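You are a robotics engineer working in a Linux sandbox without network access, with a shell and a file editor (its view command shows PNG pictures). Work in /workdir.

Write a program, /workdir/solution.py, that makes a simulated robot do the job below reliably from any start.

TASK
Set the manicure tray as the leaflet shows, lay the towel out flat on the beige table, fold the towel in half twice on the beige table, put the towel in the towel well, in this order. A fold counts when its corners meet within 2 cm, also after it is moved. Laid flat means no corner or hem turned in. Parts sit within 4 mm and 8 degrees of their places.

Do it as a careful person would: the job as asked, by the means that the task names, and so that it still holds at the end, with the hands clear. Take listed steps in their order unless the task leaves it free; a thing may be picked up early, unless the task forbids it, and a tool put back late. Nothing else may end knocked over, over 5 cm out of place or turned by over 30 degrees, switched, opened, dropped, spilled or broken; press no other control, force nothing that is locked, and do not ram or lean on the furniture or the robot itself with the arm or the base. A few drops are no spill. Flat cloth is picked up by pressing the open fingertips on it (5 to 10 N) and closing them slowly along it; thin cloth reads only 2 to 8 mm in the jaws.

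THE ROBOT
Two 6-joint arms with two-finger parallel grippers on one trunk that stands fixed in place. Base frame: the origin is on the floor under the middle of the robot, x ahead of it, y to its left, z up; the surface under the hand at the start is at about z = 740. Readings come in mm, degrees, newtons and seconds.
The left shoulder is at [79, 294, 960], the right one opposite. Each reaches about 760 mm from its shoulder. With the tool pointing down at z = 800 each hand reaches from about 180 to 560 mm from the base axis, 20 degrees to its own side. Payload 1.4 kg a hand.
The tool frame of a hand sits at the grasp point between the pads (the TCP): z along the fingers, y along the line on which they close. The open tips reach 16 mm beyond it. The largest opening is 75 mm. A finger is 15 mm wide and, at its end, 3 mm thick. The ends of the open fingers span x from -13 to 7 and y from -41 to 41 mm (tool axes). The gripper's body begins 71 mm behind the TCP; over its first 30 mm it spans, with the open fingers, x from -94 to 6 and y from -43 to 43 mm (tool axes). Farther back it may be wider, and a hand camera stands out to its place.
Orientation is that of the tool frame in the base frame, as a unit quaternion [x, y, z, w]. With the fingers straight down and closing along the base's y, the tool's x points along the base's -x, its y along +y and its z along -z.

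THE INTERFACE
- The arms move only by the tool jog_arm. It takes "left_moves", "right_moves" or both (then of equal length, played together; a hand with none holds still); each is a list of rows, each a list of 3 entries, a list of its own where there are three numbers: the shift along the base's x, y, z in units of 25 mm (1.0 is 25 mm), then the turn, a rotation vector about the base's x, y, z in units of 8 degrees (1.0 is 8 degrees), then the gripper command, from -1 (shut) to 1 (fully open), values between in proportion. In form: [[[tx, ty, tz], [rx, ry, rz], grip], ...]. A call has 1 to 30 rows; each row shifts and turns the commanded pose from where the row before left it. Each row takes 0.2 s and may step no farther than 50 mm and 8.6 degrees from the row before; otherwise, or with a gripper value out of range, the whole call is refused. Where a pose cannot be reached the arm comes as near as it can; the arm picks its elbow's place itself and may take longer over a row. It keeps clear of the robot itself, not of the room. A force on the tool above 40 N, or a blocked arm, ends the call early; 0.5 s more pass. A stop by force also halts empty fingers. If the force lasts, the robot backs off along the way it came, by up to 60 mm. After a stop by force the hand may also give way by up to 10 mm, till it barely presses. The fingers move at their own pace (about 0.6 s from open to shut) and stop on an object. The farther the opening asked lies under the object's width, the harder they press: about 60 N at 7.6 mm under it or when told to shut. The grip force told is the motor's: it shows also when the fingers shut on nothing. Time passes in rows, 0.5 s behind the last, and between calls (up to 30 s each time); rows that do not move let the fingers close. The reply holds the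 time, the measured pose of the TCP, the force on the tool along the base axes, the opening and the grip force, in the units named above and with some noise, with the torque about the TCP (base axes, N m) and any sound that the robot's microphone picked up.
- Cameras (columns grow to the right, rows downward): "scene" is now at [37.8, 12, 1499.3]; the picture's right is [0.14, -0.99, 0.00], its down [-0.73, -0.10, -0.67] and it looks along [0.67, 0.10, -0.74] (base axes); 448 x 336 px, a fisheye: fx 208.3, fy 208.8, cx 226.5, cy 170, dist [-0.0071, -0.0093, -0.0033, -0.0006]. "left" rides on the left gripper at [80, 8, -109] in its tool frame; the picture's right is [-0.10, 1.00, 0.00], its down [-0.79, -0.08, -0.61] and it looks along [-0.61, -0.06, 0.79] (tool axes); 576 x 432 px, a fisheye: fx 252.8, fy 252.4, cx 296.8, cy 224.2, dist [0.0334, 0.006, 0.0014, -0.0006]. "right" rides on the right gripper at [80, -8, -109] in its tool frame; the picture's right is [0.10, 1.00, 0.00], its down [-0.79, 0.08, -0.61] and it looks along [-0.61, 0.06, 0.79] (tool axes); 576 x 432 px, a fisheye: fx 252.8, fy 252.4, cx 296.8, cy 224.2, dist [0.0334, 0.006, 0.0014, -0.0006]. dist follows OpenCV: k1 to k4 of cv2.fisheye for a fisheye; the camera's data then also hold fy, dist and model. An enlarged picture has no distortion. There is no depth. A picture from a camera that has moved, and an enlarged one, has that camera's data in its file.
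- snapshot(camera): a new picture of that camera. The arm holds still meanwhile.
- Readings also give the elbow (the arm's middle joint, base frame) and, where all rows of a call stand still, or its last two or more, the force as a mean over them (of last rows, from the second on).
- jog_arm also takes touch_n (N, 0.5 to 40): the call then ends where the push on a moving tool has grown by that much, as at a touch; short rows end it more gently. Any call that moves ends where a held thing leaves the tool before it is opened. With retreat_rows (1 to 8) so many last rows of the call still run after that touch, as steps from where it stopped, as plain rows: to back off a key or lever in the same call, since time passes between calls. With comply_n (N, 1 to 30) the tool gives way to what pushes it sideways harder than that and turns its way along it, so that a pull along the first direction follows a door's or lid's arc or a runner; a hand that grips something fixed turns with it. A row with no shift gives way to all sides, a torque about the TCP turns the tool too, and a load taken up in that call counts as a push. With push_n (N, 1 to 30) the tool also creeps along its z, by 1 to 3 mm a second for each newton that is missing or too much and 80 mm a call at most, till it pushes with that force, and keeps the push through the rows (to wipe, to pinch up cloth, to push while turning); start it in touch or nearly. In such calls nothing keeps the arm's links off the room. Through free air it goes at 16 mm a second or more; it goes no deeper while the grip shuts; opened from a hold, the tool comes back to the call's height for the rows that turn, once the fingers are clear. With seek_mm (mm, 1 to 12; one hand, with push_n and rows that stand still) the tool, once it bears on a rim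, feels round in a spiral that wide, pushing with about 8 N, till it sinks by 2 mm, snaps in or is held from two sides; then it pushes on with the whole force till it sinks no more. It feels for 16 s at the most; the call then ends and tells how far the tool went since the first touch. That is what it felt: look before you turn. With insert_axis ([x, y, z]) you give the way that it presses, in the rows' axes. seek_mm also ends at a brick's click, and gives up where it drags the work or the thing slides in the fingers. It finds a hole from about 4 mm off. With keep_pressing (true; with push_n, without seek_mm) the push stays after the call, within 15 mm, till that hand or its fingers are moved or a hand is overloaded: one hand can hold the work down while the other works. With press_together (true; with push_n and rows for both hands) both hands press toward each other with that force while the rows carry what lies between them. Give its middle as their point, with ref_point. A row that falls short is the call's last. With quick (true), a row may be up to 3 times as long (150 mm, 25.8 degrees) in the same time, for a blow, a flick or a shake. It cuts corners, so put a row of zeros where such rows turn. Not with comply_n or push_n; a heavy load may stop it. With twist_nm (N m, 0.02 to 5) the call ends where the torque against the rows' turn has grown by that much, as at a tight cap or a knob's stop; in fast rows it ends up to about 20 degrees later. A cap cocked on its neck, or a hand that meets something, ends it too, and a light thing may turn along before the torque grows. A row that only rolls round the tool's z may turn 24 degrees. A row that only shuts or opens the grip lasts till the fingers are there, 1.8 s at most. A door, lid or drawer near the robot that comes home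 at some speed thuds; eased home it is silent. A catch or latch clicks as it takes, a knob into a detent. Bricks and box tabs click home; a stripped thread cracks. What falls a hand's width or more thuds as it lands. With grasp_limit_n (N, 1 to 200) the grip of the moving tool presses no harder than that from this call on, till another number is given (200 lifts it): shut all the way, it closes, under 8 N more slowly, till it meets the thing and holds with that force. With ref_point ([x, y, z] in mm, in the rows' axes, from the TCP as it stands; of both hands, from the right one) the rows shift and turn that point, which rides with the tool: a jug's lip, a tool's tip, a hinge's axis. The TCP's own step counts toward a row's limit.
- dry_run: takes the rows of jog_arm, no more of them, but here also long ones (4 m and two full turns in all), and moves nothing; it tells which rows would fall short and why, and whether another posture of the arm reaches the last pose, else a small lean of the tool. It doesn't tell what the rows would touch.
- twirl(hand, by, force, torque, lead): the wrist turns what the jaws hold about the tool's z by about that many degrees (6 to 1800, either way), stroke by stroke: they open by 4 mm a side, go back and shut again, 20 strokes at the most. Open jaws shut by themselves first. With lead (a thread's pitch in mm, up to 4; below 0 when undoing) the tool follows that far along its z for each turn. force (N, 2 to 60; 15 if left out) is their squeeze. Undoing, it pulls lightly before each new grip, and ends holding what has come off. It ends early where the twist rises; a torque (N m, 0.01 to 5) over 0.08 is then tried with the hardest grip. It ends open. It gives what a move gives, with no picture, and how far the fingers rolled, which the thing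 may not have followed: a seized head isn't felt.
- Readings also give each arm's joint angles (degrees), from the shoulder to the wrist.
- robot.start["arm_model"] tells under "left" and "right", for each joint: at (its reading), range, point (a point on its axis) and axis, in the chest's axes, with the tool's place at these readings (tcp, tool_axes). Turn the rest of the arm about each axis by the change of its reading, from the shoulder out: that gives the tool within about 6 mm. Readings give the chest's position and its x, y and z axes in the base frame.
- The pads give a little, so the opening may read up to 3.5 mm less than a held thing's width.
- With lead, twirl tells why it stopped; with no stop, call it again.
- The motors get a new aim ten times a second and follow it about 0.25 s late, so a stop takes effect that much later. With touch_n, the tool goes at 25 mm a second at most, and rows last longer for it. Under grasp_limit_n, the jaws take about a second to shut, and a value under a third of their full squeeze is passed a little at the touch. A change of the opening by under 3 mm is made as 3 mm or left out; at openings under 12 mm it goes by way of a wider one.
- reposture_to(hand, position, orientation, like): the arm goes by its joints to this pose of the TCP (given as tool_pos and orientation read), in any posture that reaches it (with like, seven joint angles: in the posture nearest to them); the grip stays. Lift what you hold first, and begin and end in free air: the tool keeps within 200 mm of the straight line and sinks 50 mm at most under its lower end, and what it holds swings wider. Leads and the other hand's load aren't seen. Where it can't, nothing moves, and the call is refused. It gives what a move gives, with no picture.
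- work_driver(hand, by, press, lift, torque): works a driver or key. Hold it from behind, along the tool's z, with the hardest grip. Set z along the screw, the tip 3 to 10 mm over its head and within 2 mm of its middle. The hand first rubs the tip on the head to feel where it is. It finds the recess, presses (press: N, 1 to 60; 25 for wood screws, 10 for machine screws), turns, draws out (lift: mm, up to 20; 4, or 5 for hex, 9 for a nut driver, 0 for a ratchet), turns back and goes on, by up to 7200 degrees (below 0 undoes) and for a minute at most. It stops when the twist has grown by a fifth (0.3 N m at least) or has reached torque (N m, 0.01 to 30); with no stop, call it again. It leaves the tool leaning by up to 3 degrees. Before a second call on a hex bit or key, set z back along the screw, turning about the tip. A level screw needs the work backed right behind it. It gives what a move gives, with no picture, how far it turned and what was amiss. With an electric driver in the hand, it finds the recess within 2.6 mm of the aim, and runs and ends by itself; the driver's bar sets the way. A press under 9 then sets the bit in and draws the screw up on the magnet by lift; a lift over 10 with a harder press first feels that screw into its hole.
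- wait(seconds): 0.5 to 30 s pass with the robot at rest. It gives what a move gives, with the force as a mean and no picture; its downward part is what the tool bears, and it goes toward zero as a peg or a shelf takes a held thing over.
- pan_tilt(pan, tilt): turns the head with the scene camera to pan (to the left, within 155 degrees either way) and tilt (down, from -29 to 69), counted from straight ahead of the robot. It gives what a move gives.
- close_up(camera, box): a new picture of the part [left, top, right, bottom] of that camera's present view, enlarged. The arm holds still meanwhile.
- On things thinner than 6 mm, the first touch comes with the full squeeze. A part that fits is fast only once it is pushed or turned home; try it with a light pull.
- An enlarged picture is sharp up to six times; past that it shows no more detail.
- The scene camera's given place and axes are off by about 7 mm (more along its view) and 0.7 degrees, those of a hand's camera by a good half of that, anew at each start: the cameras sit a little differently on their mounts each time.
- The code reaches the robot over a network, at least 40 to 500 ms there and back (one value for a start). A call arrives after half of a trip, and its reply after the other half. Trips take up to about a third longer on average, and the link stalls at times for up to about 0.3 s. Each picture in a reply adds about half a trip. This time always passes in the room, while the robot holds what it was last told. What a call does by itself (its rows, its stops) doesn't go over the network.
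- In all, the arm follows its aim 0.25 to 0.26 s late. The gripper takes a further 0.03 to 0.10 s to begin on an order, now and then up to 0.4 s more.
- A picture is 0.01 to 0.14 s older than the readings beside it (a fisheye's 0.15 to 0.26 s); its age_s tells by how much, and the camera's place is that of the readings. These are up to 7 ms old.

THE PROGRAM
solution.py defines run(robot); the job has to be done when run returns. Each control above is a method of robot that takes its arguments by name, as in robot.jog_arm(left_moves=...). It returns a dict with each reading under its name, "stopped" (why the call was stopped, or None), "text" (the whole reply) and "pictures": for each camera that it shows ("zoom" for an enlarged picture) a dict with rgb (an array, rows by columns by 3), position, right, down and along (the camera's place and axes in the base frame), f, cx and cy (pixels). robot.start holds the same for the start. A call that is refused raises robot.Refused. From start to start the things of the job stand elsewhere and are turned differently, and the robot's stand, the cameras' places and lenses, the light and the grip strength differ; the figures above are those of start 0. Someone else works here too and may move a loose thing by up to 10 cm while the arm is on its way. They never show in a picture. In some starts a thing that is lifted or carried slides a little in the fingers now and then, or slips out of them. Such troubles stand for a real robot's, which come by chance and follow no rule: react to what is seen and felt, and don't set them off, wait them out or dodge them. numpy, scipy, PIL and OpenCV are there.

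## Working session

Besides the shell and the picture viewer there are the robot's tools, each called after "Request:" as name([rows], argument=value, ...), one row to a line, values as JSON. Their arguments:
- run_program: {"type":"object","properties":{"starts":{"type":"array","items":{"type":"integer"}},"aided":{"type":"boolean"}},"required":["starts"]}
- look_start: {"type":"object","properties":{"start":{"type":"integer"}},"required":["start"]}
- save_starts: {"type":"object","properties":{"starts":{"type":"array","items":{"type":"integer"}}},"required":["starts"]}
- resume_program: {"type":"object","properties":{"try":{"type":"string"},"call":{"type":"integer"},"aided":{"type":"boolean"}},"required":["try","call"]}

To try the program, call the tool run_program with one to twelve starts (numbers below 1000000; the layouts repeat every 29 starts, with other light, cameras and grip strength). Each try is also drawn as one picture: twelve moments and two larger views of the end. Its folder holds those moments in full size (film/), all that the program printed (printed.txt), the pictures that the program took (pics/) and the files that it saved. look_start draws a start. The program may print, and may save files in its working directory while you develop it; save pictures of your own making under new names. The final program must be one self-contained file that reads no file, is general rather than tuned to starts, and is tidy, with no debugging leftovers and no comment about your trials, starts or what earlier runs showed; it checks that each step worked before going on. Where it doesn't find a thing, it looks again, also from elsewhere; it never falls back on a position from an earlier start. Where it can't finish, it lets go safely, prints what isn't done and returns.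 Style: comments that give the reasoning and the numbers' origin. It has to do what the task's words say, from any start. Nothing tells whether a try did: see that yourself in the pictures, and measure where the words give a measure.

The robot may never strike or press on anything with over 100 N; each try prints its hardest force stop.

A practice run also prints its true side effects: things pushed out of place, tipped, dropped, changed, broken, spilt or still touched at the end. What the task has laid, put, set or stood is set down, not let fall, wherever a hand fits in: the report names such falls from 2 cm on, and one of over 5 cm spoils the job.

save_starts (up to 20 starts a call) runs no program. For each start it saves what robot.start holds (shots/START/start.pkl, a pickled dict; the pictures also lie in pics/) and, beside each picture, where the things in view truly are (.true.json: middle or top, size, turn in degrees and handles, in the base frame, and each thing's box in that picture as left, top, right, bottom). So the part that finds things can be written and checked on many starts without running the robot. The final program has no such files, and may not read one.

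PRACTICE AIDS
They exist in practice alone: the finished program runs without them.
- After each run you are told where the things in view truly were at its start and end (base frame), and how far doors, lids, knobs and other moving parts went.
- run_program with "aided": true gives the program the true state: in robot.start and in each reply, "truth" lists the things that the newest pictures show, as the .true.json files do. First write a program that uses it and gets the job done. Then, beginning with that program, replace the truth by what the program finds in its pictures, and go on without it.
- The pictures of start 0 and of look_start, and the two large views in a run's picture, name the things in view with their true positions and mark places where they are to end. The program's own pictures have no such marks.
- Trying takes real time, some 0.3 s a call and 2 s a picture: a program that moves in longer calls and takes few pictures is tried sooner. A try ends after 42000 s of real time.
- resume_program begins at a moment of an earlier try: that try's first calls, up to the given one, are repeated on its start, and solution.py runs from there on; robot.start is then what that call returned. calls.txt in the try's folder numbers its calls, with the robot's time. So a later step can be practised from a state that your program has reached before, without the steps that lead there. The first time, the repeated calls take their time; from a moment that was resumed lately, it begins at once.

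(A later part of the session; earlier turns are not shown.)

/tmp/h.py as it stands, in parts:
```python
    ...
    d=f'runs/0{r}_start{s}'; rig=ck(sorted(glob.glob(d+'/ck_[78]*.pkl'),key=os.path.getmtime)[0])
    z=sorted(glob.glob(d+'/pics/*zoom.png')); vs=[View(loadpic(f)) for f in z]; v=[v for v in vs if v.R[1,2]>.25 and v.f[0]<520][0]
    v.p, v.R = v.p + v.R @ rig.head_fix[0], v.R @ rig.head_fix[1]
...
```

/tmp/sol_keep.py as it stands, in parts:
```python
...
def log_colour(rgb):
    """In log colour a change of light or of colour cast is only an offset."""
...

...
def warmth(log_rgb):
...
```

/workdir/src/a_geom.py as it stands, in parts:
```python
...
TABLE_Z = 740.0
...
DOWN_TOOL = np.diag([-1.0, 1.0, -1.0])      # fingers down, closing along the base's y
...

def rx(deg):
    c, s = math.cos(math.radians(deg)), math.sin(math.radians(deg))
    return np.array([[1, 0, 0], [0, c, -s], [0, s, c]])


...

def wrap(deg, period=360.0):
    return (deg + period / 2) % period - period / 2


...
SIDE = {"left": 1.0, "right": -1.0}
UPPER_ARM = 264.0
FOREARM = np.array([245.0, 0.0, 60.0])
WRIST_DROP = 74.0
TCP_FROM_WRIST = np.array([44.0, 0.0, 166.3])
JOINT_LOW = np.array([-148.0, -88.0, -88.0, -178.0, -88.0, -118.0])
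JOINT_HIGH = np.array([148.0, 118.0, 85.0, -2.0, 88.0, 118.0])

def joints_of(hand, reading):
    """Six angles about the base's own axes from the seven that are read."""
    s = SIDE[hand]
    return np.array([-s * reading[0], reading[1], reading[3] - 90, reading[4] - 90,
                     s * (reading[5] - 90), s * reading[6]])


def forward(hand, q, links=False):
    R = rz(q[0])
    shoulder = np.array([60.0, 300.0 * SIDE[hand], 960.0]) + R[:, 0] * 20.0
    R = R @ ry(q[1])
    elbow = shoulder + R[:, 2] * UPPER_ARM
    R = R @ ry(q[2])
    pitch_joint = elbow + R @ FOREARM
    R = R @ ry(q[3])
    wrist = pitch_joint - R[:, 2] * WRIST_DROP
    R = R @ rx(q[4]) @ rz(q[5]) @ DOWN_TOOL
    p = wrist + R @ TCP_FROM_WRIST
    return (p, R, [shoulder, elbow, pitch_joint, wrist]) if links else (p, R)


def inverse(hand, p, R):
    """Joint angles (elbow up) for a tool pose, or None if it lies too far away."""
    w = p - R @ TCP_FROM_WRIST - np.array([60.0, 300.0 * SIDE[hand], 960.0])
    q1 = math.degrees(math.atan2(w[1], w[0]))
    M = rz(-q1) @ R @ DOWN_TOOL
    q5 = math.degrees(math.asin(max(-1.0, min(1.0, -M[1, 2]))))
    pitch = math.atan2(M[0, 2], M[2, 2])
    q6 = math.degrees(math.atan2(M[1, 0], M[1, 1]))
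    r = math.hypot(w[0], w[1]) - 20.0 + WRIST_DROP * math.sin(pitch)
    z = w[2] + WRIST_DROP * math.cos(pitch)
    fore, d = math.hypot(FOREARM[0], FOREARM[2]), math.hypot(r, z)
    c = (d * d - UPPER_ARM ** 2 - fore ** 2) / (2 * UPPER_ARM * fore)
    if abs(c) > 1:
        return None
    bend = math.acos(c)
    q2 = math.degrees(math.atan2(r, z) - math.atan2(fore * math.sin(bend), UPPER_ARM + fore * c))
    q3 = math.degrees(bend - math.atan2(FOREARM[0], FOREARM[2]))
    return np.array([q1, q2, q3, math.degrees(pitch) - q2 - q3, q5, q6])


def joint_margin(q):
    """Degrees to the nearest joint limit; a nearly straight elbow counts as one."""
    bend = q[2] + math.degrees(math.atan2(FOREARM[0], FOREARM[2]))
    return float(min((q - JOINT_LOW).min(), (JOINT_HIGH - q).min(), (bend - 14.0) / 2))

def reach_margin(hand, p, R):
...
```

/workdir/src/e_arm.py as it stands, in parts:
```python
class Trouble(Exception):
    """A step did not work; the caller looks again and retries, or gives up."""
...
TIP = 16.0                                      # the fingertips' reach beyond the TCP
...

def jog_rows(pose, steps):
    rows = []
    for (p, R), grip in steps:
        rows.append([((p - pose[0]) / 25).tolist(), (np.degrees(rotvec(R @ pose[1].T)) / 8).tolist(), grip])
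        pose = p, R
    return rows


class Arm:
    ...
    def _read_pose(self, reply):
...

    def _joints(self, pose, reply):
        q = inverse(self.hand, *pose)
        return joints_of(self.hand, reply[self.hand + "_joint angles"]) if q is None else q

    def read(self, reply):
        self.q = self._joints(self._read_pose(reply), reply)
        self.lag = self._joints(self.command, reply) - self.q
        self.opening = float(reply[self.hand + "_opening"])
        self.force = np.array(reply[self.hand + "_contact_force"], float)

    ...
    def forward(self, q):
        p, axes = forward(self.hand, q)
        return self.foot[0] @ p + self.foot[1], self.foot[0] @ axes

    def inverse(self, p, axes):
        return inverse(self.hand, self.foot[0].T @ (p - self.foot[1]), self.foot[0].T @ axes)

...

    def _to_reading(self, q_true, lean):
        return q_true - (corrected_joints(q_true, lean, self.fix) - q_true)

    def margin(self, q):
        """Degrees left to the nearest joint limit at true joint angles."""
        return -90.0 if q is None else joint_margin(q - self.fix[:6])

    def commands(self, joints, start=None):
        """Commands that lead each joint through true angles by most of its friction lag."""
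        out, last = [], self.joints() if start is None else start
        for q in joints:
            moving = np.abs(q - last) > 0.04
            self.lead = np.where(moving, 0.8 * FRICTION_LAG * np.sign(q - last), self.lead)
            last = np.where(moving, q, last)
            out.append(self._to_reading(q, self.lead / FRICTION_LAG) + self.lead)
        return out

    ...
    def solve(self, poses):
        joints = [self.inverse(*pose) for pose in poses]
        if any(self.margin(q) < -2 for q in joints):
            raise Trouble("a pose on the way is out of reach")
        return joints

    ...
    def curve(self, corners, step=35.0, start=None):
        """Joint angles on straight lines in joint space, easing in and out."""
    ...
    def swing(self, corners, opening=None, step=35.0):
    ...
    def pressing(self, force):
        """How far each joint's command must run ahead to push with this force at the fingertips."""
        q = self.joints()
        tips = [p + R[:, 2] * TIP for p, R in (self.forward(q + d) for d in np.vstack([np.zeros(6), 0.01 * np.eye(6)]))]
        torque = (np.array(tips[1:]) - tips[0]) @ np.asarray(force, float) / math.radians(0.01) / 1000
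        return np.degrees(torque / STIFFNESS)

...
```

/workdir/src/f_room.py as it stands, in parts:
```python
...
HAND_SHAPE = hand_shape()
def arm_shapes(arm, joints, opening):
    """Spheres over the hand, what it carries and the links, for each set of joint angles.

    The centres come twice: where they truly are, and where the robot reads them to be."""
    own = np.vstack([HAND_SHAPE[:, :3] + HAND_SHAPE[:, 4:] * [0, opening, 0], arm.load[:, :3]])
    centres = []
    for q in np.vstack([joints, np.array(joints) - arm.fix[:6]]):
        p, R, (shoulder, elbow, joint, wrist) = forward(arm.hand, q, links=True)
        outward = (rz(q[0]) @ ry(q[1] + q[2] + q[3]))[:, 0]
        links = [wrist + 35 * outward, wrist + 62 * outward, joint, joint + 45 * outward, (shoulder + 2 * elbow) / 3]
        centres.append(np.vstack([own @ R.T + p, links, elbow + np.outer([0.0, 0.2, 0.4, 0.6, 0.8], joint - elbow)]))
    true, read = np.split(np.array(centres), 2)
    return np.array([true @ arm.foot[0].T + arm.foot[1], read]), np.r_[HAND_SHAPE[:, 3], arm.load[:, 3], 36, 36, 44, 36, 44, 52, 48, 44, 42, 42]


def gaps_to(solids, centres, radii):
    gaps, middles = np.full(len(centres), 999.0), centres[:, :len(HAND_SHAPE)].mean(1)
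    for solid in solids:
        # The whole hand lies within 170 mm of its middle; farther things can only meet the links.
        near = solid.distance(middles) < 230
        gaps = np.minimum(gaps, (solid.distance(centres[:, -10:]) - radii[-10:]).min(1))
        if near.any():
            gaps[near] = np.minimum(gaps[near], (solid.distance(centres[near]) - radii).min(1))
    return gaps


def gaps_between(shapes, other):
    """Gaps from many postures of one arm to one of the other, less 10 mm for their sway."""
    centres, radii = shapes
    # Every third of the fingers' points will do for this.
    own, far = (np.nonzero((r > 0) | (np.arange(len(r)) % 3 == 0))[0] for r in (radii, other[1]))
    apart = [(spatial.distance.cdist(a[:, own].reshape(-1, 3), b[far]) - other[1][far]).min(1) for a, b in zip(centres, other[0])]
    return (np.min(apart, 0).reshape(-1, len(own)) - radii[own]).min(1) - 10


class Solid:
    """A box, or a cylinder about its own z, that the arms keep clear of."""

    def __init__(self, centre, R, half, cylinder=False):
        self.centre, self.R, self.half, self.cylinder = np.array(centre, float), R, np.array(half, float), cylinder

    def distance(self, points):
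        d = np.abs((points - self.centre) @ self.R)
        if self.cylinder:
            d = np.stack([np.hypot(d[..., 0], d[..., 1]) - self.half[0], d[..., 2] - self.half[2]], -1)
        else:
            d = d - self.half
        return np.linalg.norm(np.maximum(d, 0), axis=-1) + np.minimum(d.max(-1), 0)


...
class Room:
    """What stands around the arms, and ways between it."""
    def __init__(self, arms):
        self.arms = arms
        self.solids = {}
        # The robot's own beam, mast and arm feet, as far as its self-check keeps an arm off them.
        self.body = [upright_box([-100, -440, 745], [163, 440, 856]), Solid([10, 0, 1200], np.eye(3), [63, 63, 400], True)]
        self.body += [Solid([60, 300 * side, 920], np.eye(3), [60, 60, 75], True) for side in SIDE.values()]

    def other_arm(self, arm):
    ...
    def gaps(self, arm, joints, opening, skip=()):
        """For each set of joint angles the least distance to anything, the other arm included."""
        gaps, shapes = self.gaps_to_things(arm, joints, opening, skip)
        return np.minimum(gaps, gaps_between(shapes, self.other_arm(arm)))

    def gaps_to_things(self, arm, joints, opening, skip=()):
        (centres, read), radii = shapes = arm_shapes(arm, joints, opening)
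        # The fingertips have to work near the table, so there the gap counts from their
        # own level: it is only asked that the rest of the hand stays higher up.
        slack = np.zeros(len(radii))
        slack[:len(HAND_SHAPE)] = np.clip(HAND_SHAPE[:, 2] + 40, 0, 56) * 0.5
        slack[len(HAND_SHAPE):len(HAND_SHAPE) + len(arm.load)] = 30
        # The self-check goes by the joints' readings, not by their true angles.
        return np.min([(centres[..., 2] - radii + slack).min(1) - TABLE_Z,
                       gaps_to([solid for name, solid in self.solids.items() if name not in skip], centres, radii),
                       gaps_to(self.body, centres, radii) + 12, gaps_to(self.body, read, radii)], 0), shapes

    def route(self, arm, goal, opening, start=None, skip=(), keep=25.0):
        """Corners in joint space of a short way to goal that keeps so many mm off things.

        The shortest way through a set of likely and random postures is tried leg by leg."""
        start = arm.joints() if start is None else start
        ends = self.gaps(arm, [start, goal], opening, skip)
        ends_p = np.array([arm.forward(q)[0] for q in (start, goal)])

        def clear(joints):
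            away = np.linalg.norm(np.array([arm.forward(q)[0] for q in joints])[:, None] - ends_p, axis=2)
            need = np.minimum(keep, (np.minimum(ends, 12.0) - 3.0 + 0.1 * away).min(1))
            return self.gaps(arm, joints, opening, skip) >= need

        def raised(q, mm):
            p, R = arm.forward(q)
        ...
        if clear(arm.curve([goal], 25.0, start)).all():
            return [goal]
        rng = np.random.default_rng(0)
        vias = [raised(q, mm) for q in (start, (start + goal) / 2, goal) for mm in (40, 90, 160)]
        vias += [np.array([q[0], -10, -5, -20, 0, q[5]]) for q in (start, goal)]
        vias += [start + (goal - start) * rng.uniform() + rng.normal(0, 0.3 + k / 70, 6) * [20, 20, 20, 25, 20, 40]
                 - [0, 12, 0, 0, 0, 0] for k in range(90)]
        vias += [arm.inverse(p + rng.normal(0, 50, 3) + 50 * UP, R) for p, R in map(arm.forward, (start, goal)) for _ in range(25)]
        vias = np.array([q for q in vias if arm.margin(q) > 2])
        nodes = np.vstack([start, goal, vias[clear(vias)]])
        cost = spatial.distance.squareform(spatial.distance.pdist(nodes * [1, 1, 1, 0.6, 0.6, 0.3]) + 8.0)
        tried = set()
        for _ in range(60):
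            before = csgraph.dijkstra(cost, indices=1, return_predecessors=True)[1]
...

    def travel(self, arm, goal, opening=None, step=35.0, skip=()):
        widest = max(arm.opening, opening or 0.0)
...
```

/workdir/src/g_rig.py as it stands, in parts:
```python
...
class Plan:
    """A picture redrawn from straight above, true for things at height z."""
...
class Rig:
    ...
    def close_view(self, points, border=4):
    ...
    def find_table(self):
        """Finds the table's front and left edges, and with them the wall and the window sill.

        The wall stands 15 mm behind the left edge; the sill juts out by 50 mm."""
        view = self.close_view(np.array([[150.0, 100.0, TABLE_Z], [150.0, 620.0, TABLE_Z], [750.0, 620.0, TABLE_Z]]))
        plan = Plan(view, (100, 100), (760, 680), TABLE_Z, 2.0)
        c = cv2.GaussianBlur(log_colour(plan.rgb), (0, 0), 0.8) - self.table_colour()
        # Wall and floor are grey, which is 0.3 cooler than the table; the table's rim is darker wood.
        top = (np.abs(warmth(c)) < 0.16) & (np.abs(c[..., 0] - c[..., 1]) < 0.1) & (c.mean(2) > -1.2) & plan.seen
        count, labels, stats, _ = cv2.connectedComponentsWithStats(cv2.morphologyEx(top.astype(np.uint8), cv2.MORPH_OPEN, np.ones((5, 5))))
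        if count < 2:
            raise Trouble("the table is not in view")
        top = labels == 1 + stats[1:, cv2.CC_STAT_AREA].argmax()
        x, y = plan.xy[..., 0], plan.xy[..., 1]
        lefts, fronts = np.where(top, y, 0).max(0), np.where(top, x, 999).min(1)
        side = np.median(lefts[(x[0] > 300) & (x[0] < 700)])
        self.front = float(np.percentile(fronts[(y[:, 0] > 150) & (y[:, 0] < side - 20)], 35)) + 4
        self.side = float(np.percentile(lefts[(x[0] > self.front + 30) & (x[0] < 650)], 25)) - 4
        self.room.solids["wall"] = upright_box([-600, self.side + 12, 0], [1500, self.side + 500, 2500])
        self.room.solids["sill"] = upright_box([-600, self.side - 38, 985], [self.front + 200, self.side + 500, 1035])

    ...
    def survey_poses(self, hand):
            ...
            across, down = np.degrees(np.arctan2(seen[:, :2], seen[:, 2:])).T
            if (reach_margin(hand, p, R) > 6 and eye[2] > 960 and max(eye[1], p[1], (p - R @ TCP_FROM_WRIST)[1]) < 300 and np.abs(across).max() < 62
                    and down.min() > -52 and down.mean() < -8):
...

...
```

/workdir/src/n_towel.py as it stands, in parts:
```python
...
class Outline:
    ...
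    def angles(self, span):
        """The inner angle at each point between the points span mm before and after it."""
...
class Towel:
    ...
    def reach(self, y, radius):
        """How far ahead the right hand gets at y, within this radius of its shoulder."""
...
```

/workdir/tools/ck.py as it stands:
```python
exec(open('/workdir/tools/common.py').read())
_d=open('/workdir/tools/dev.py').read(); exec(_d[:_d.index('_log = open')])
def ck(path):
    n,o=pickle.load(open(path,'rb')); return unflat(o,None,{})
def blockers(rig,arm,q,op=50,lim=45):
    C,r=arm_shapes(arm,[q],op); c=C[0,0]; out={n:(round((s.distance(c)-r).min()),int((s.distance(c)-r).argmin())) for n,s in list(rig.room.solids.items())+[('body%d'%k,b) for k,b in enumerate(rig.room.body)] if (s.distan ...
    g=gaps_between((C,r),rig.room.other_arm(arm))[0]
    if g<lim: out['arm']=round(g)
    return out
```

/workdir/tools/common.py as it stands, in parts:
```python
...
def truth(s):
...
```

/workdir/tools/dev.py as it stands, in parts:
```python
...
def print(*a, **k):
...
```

View /workdir/v/m.png

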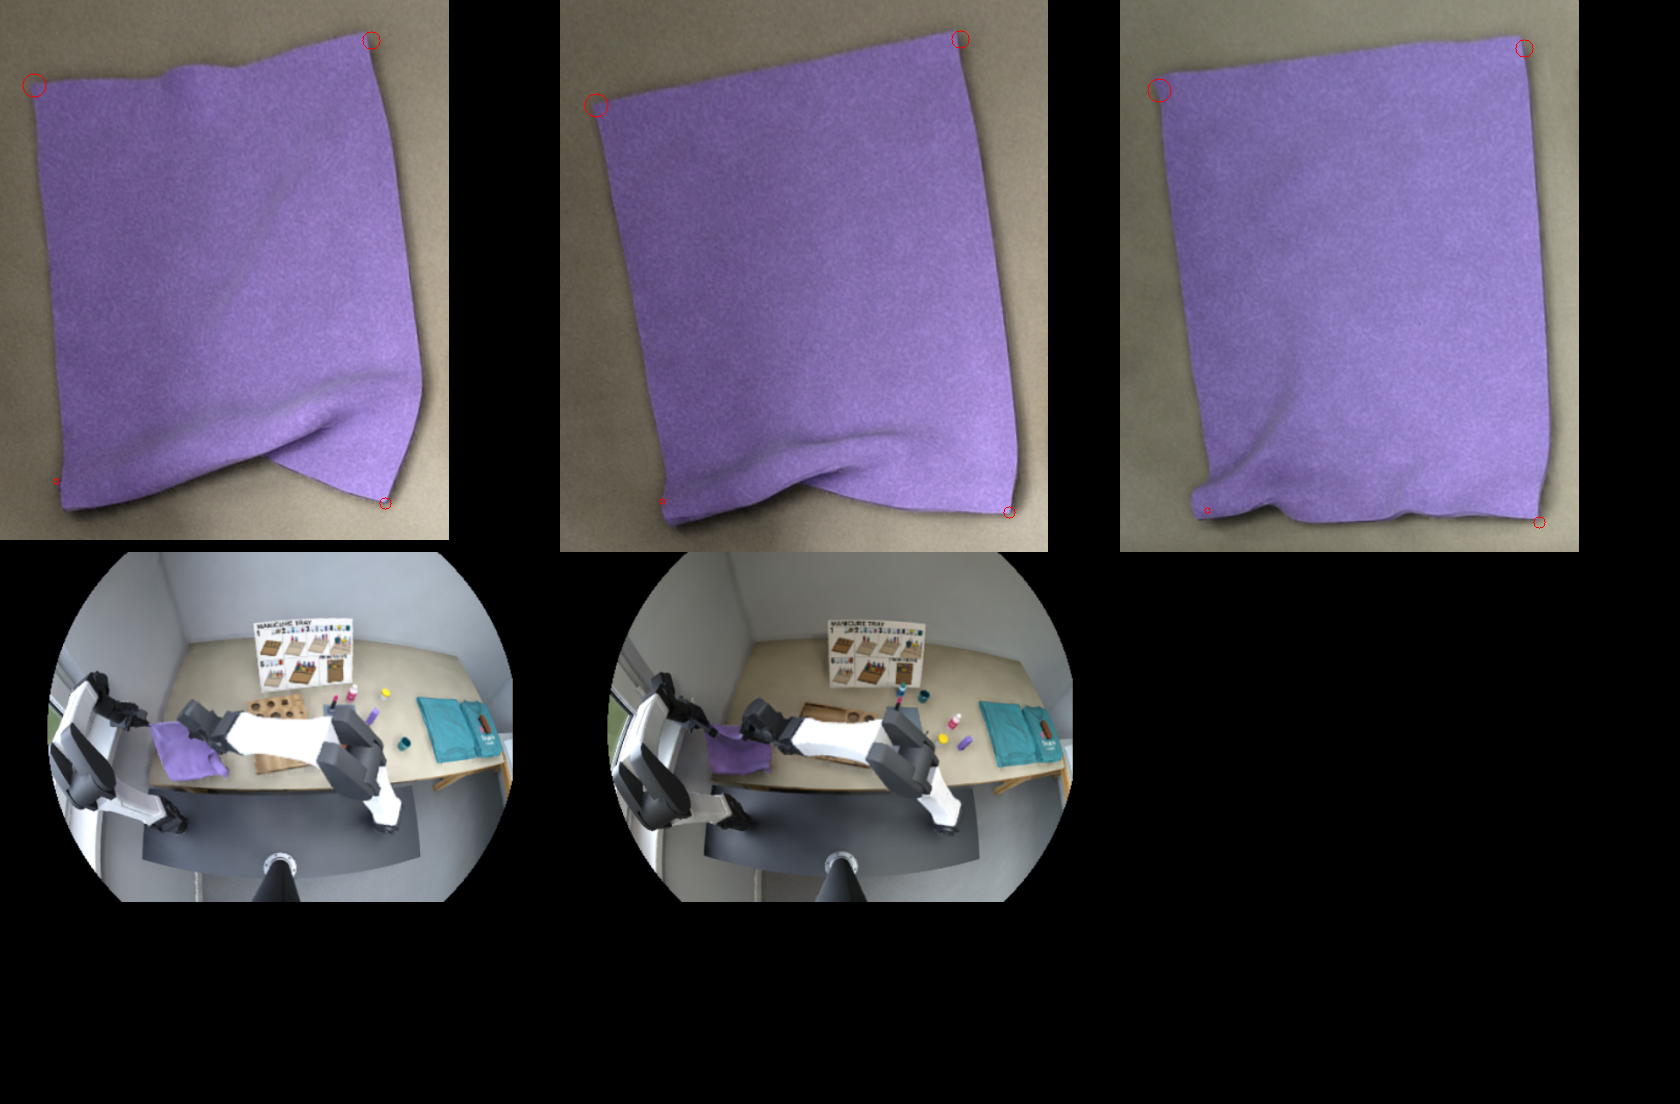

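```bash
cd /workdir && sed -i 's/v=\[v for v in vs if v.R\[1,2\]>.25 and v.f\[0\]<520\]\[0\]/v=min([v for v in vs if v.p[2]>1400],key=lambda v:v.f[0])/' /tmp/h.py && python /tmp/h.py
```

```text
26 196.0 674.0 215.0 525.0 [523.4 523.4]
11 214.0 604.0 215.0 525.0 [518.4 518.4]
19 212.0 526.0 215.0 525.0 [531.5 531.5]
16 210.0 530.0 215.0 525.0 [511.1 511.1]
0 220.0 518.0 215.0 525.0 [528.6 528.6]
2 186.0 436.0 165.0 425.0 [525.5 525.5]
21 204.0 532.0 216.0 525.0 [526.2 526.2]
25 272.0 472.0 266.0 475.0 [504.1 504.1]
7 208.0 522.0 215.0 525.0 [524.6 524.6]
27 260.0 580.0 265.0 575.0 [511.1 511.1]
```

View /workdir/v/m.png

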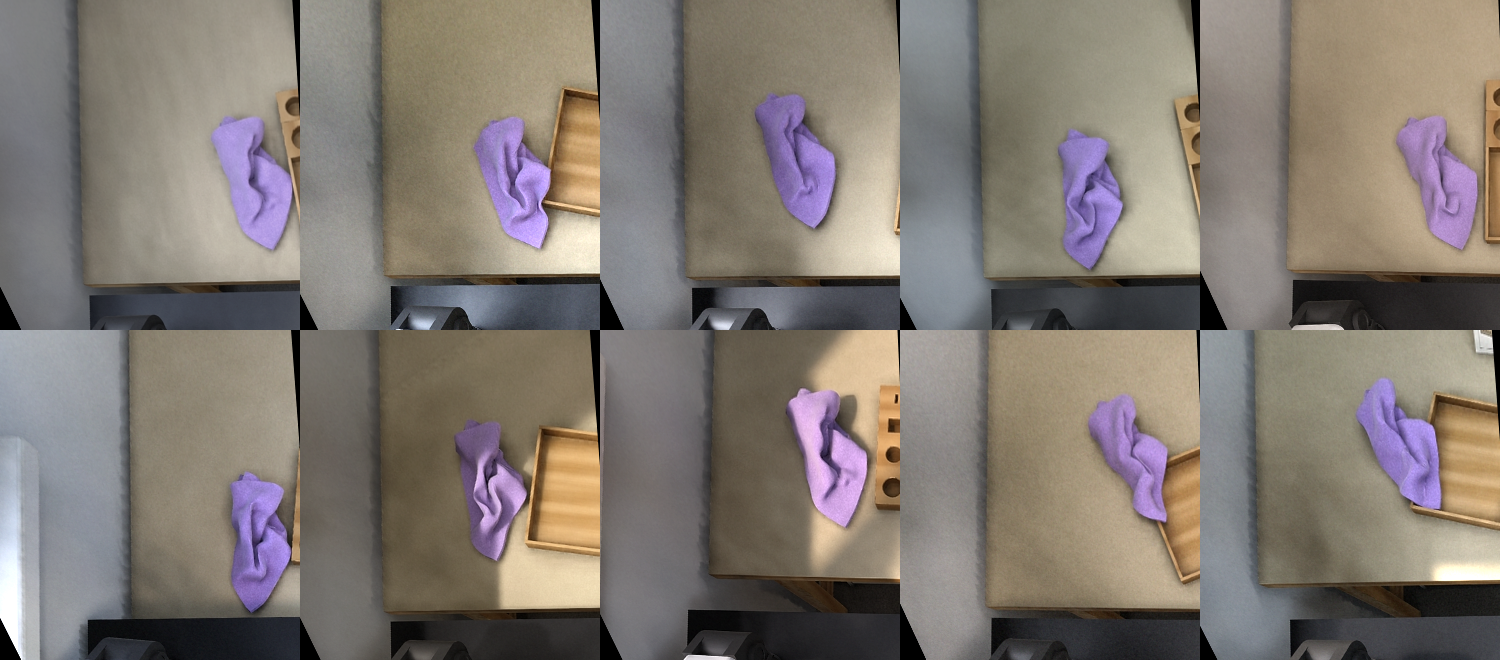

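```bash
cd /workdir && python - <<'E'
s=open('src/g_rig.py').read()
old=s[s.index("        view = self.close_view(np.array([[150.0, 100.0, TABLE_Z]"):s.index('        self.room.solids["wall"]')]
new='''        view = self.close_view(np.array([[150.0, 100.0, TABLE_Z], [150.0, 620.0, TABLE_Z], [750.0, 620.0, TABLE_Z]]))
        plan = Plan(view, (120, 120), (700, 660), TABLE_Z, 2.0)
        c = cv2.GaussianBlur(log_colour(plan.rgb), (0, 0), 0.8)
        x, y = plan.xy[0, :, 0], plan.xy[:, 0, 1]
        # The grey wall is about 0.25 cooler than the table.
        cooler = np.median(warmth(c[:-8, x > 300]) - warmth(c[8:, x > 300]), 1) * (y[4:-4] > 340)
        if cooler.max() < 0.08:
            raise Trouble("the table's edge is not in view")
        self.side = float(y[4:-4][cooler > 0.9 * cooler.max()].mean()) - 4
        # In front, the table's rim is the last step from dark to light; beyond it only shadows vary.
        light = c[y < self.side - 20].mean(2)
        lighter = np.percentile(light[:, 6:] - light[:, :-6], 35, axis=0) * (x[3:-3] < 340)
        peaks = (lighter == ndimage.maximum_filter1d(lighter, 7)) & (lighter > min(0.15, 0.9 * lighter.max()))
        self.front = float(x[3:-3][peaks].max())
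'''
s=s.replace(old,new); open('src/g_rig.py','w').write(s)
E
cat > /tmp/h.py <<'E'
exec(open('/workdir/tools/ck.py').read())
for s in (26,11,19,16,0,2,21,25,7,27):
    rig=object.__new__(Rig); v=object.__new__(View); v.__dict__=pickle.load(open(f'/tmp/tab{s}.pkl','rb'))[0]; rig.close_view=lambda p:v; rig.room=Room({}); rig.find_table()
    tb=truth(s)['beige table']; k=[k for k in tb if k in('top','centre')][0]; print(s,rig.front,rig.side,tb[k][0]-412,tb[k][1]+915)
E
python /tmp/h.py
```

```text
26 192.0 535.0 215.0 525.0
11 208.0 531.0 215.0 525.0
19 210.0 527.0 215.0 525.0
16 204.0 534.0 215.0 525.0
0 214.0 518.0 215.0 525.0
2 184.0 436.0 165.0 425.0
21 196.0 534.0 216.0 525.0
25 262.0 472.0 266.0 475.0
7 202.0 521.0 215.0 525.0
27 250.0 582.0 265.0 575.0
```

```bash
cd /workdir && cp -r src /tmp/src_old && python - <<'E'
s=open('src/a_geom.py').read()
old=s[s.index("def rx(deg):"):s.index("def wrap(")]
new='''def about(axis, deg):
    """Rotation matrices about a base axis, for one angle or an array of them."""
    c, s = np.cos(np.radians(deg)), np.sin(np.radians(deg))
    R, i, j = np.zeros(np.shape(deg) + (3, 3)), (axis + 1) % 3, (axis + 2) % 3
    R[..., axis, axis], R[..., i, i], R[..., j, j], R[..., j, i], R[..., i, j] = 1.0, c, c, s, -s
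    return R


def rx(deg):
    return about(0, deg)


def ry(deg):
    return about(1, deg)


def rz(deg):
    return about(2, deg)


def combinations(*values):
    """Every combination of the given values, as one array for each."""
    return [grid.ravel() for grid in np.meshgrid(*values, indexing="ij")]


'''
s=s.replace(old,new)
s=s[:s.index("def joints_of(")]+'''def forward(hand, q, links=False):
    """The tool's place and axes at six angles about the base's own axes (or at many such sets)."""
    R = rz(q[..., 0])
    shoulder = np.array([60.0, 300.0 * SIDE[hand], 960.0]) + R[..., 0] * 20.0
    R = R @ ry(q[..., 1])
    elbow = shoulder + R[..., 2] * UPPER_ARM
    R = R @ ry(q[..., 2])
    pitch_joint = elbow + R @ FOREARM
    R = R @ ry(q[..., 3])
    wrist, outward = pitch_joint - R[..., 2] * WRIST_DROP, R[..., 0]
    R = R @ rx(q[..., 4]) @ rz(q[..., 5]) @ DOWN_TOOL
    p = wrist + R @ TCP_FROM_WRIST
    return (p, R, (shoulder, elbow, pitch_joint, wrist, outward)) if links else (p, R)


def inverse(hand, p, R):
    """Joint angles (elbow up) for tool poses. One out of reach gives a straight elbow."""
    w = p - R @ TCP_FROM_WRIST - np.array([60.0, 300.0 * SIDE[hand], 960.0])
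    q1 = np.arctan2(w[..., 1], w[..., 0])
    M = rz(-np.degrees(q1)) @ R @ DOWN_TOOL
    q5 = np.arcsin(np.clip(-M[..., 1, 2], -1, 1))
    pitch = np.arctan2(M[..., 0, 2], M[..., 2, 2])
    q6 = np.arctan2(M[..., 1, 0], M[..., 1, 1])
    r = np.hypot(w[..., 0], w[..., 1]) - 20.0 + WRIST_DROP * np.sin(pitch)
    z = w[..., 2] + WRIST_DROP * np.cos(pitch)
    fore = math.hypot(FOREARM[0], FOREARM[2])
    c = np.clip((r * r + z * z - UPPER_ARM ** 2 - fore ** 2) / (2 * UPPER_ARM * fore), -1, 1)
    bend = np.arccos(c)
    q2 = np.arctan2(r, z) - np.arctan2(fore * np.sin(bend), UPPER_ARM + fore * c)
    q3 = bend - math.atan2(FOREARM[0], FOREARM[2])
    return np.degrees(np.stack([q1, q2, q3, pitch - q2 - q3, q5, q6], -1))


def joint_margin(q):
    """Degrees to the nearest joint limit; a nearly straight elbow counts as one."""
    bend = q[..., 2] + math.degrees(math.atan2(FOREARM[0], FOREARM[2]))
    return np.minimum(np.minimum(q - JOINT_LOW, JOINT_HIGH - q).min(-1), (bend - 14.0) / 2)
'''
open('src/a_geom.py','w').write(s)

s=open('src/e_arm.py').read()
old=s[s.index("    def _joints(self, pose, reply):"):s.index("        self.opening = float(")]
s=s.replace(old,'''    def read(self, reply):
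        self.q = inverse(self.hand, *self._read_pose(reply))
        self.lag = inverse(self.hand, *self.command) - self.q
''')
s=s.replace("        p, axes = forward(self.hand, q)\n        return self.foot[0] @ p + self.foot[1], self.foot[0] @ axes","        p, axes = forward(self.hand, np.asarray(q))\n        return p @ self.foot[0].T + self.foot[1], self.foot[0] @ axes")
s=s.replace("self.foot[0].T @ (p - self.foot[1]), self.foot[0].T @ axes)","(p - self.foot[1]) @ self.foot[0], self.foot[0].T @ axes)")
s=s.replace('''        """Degrees left to the nearest joint limit at true joint angles."""
        return -90.0 if q is None else joint_margin(q - self.fix[:6])''','''        """Degrees left to the nearest joint limit at true joint angles, less for poses out of reach."""
        return np.minimum(joint_margin(q - self.fix[:6]), 0.5 * q[..., 2] + 35.0)''')
s=s.replace('''        joints = [self.inverse(*pose) for pose in poses]
        if any(self.margin(q) < -2 for q in joints):
            raise Trouble("a pose on the way is out of reach")
        return joints''','''        joints = self.inverse(*map(np.array, zip(*poses)))
        if self.margin(joints).min() < -2:
            raise Trouble("a pose on the way is out of reach")
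        return list(joints)''')
s=s.replace('''        tips = [p + R[:, 2] * TIP for p, R in (self.forward(q + d) for d in np.vstack([np.zeros(6), 0.01 * np.eye(6)]))]
        torque = (np.array(tips[1:]) - tips[0])''','''        p, R = self.forward(q + np.vstack([np.zeros(6), 0.01 * np.eye(6)]))
        tips = p + R[..., 2] * TIP
        torque = (tips[1:] - tips[0])''')
s=s.replace('''def jog_rows(pose, steps):''','''def allowed(ways):
    """Whether the robot's self-check passes these runs of true joint angles, {arm: joints}."""
    moves = {}
    for arm, joints in ways.items():
        picks = np.linspace(0, len(joints) - 1, min(len(joints), 30)).round().astype(int)
        moves[arm.hand + "_moves"] = jog_rows(arm.command, [(forward(arm.hand, arm.to_reading(joints[k])), arm.grip) for k in picks])
    try:
        return "would meet" not in arm.robot.dry_run(**moves)["text"]
    except arm.robot.Refused:
        return True


def jog_rows(pose, steps):''')
s=s.replace("def _to_reading(self, q_true, lean):","def to_reading(self, q_true, lean=0.0):").replace("self._to_reading","self.to_reading")
open('src/e_arm.py','w').write(s)

s=open('src/f_room.py').read()
old=s[s.index("    centres = []\n    for q in np.vstack"):s.index("def gaps_to(")]
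new='''    p, R, (shoulder, elbow, joint, wrist, outward) = forward(arm.hand, np.array([joints, joints - arm.fix[:6]]), links=True)
    links = [wrist + 35 * outward, wrist + 62 * outward, joint, joint + 45 * outward, (shoulder + 2 * elbow) / 3]
    links += [elbow + t * (joint - elbow) for t in (0.0, 0.2, 0.4, 0.6, 0.8)]
    centres = np.concatenate([own @ np.swapaxes(R, -1, -2) + p[..., None, :], np.stack(links, -2)], -2)
    centres[0] = centres[0] @ arm.foot[0].T + arm.foot[1]
    return centres, np.r_[HAND_SHAPE[:, 3], arm.load[:, 3], 36, 36, 44, 36, 44, 52, 48, 44, 42, 42]


'''
s=s.replace(old,new)
old=s[s.index("def gaps_between("):s.index("class Solid")]
new='''def gaps_between(shapes, other):
    """Gaps from many postures of one arm to one of the other, less 10 mm for their sway.

    The robot's self-check keeps a hand some 20 to 30 mm farther off the other arm's links."""
    def coarse(centres, radii):
        # Every fifth of the fingers' points will do for this.
        some = (radii > 0) | (np.arange(len(radii)) % 5 == 0)
        return centres[..., some, :], (radii + np.r_[np.zeros(len(radii) - 10), [16] * 5, [26] * 5])[some]

    (own, radii), (far, far_radii) = coarse(*shapes), coarse(*other)
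    apart = [(spatial.distance.cdist(a.reshape(-1, 3), b) - far_radii).min(1) for a, b in zip(own, far)]
    return (np.min(apart, 0).reshape(-1, len(radii)) - radii).min(1) - 10


'''
s=s.replace(old,new)
s=s.replace("        self.solids = {}\n","        self.solids = {}\n        self.caution = 0.0                      # more room for the self-check, where it has objected\n")
s=s.replace("gaps_between(shapes, self.other_arm(arm)))","gaps_between(shapes, self.other_arm(arm)) - self.caution)")
s=s.replace("gaps_to(self.body, read, radii)], 0)","gaps_to(self.body, read, radii) - 4 - self.caution], 0)")
s=s.replace("np.array([arm.forward(q)[0] for q in (start, goal)])","arm.forward([start, goal])[0]")
s=s.replace("np.array([arm.forward(q)[0] for q in joints])[:, None]","arm.forward(joints)[0][:, None]")
s=s.replace("        vias = np.array([q for q in vias if arm.margin(q) > 2])\n","        vias = np.array(vias)[arm.margin(np.array(vias)) > 2]\n")
old=s[s.index("    def travel("):]
new='''    def travel(self, arm, goal, opening=None, step=35.0, skip=(), then=()):
        """Goes to goal on a way that the self-check passes, as it must the joint angles that then follow."""
        try:
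            for self.caution in (0.0, 12.0, 30.0):
                corners = self.route(arm, goal, max(arm.opening, opening or 0.0), skip=skip)
                if allowed({arm: arm.curve(corners, step) + list(then)}):
                    return arm.swing(corners, opening, step)
        finally:
            self.caution = 0.0
        raise Trouble("the %s arm would meet the robot itself" % arm.hand)
'''
s=s.replace(old,new)
open('src/f_room.py','w').write(s)
s=open('src/g_rig.py').read()
s=s.replace("reach_margin(hand, p, R) > 6","joint_margin(inverse(hand, p, R)) > 6")
open('src/g_rig.py','w').write(s)
E
grep -n "None\b" src/[e-m]*.py | grep -i -e "is None" | cut -c1-140
```

```text
src/e_arm.py:170:        fix = self.fix if fix is None else fix
src/e_arm.py:182:        out, last = [], self.joints() if start is None else start
src/e_arm.py:193:        drive({self: (commands, [self.grip if opening is None else grip_for(opening)] * len(commands))}, **options)
src/e_arm.py:207:        joints, last = [], self.joints() if start is None else start
src/f_room.py:115:        start = arm.joints() if start is None else start
src/g_rig.py:76:        R, p = tray_pose(self.tray if place is None else place)
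```

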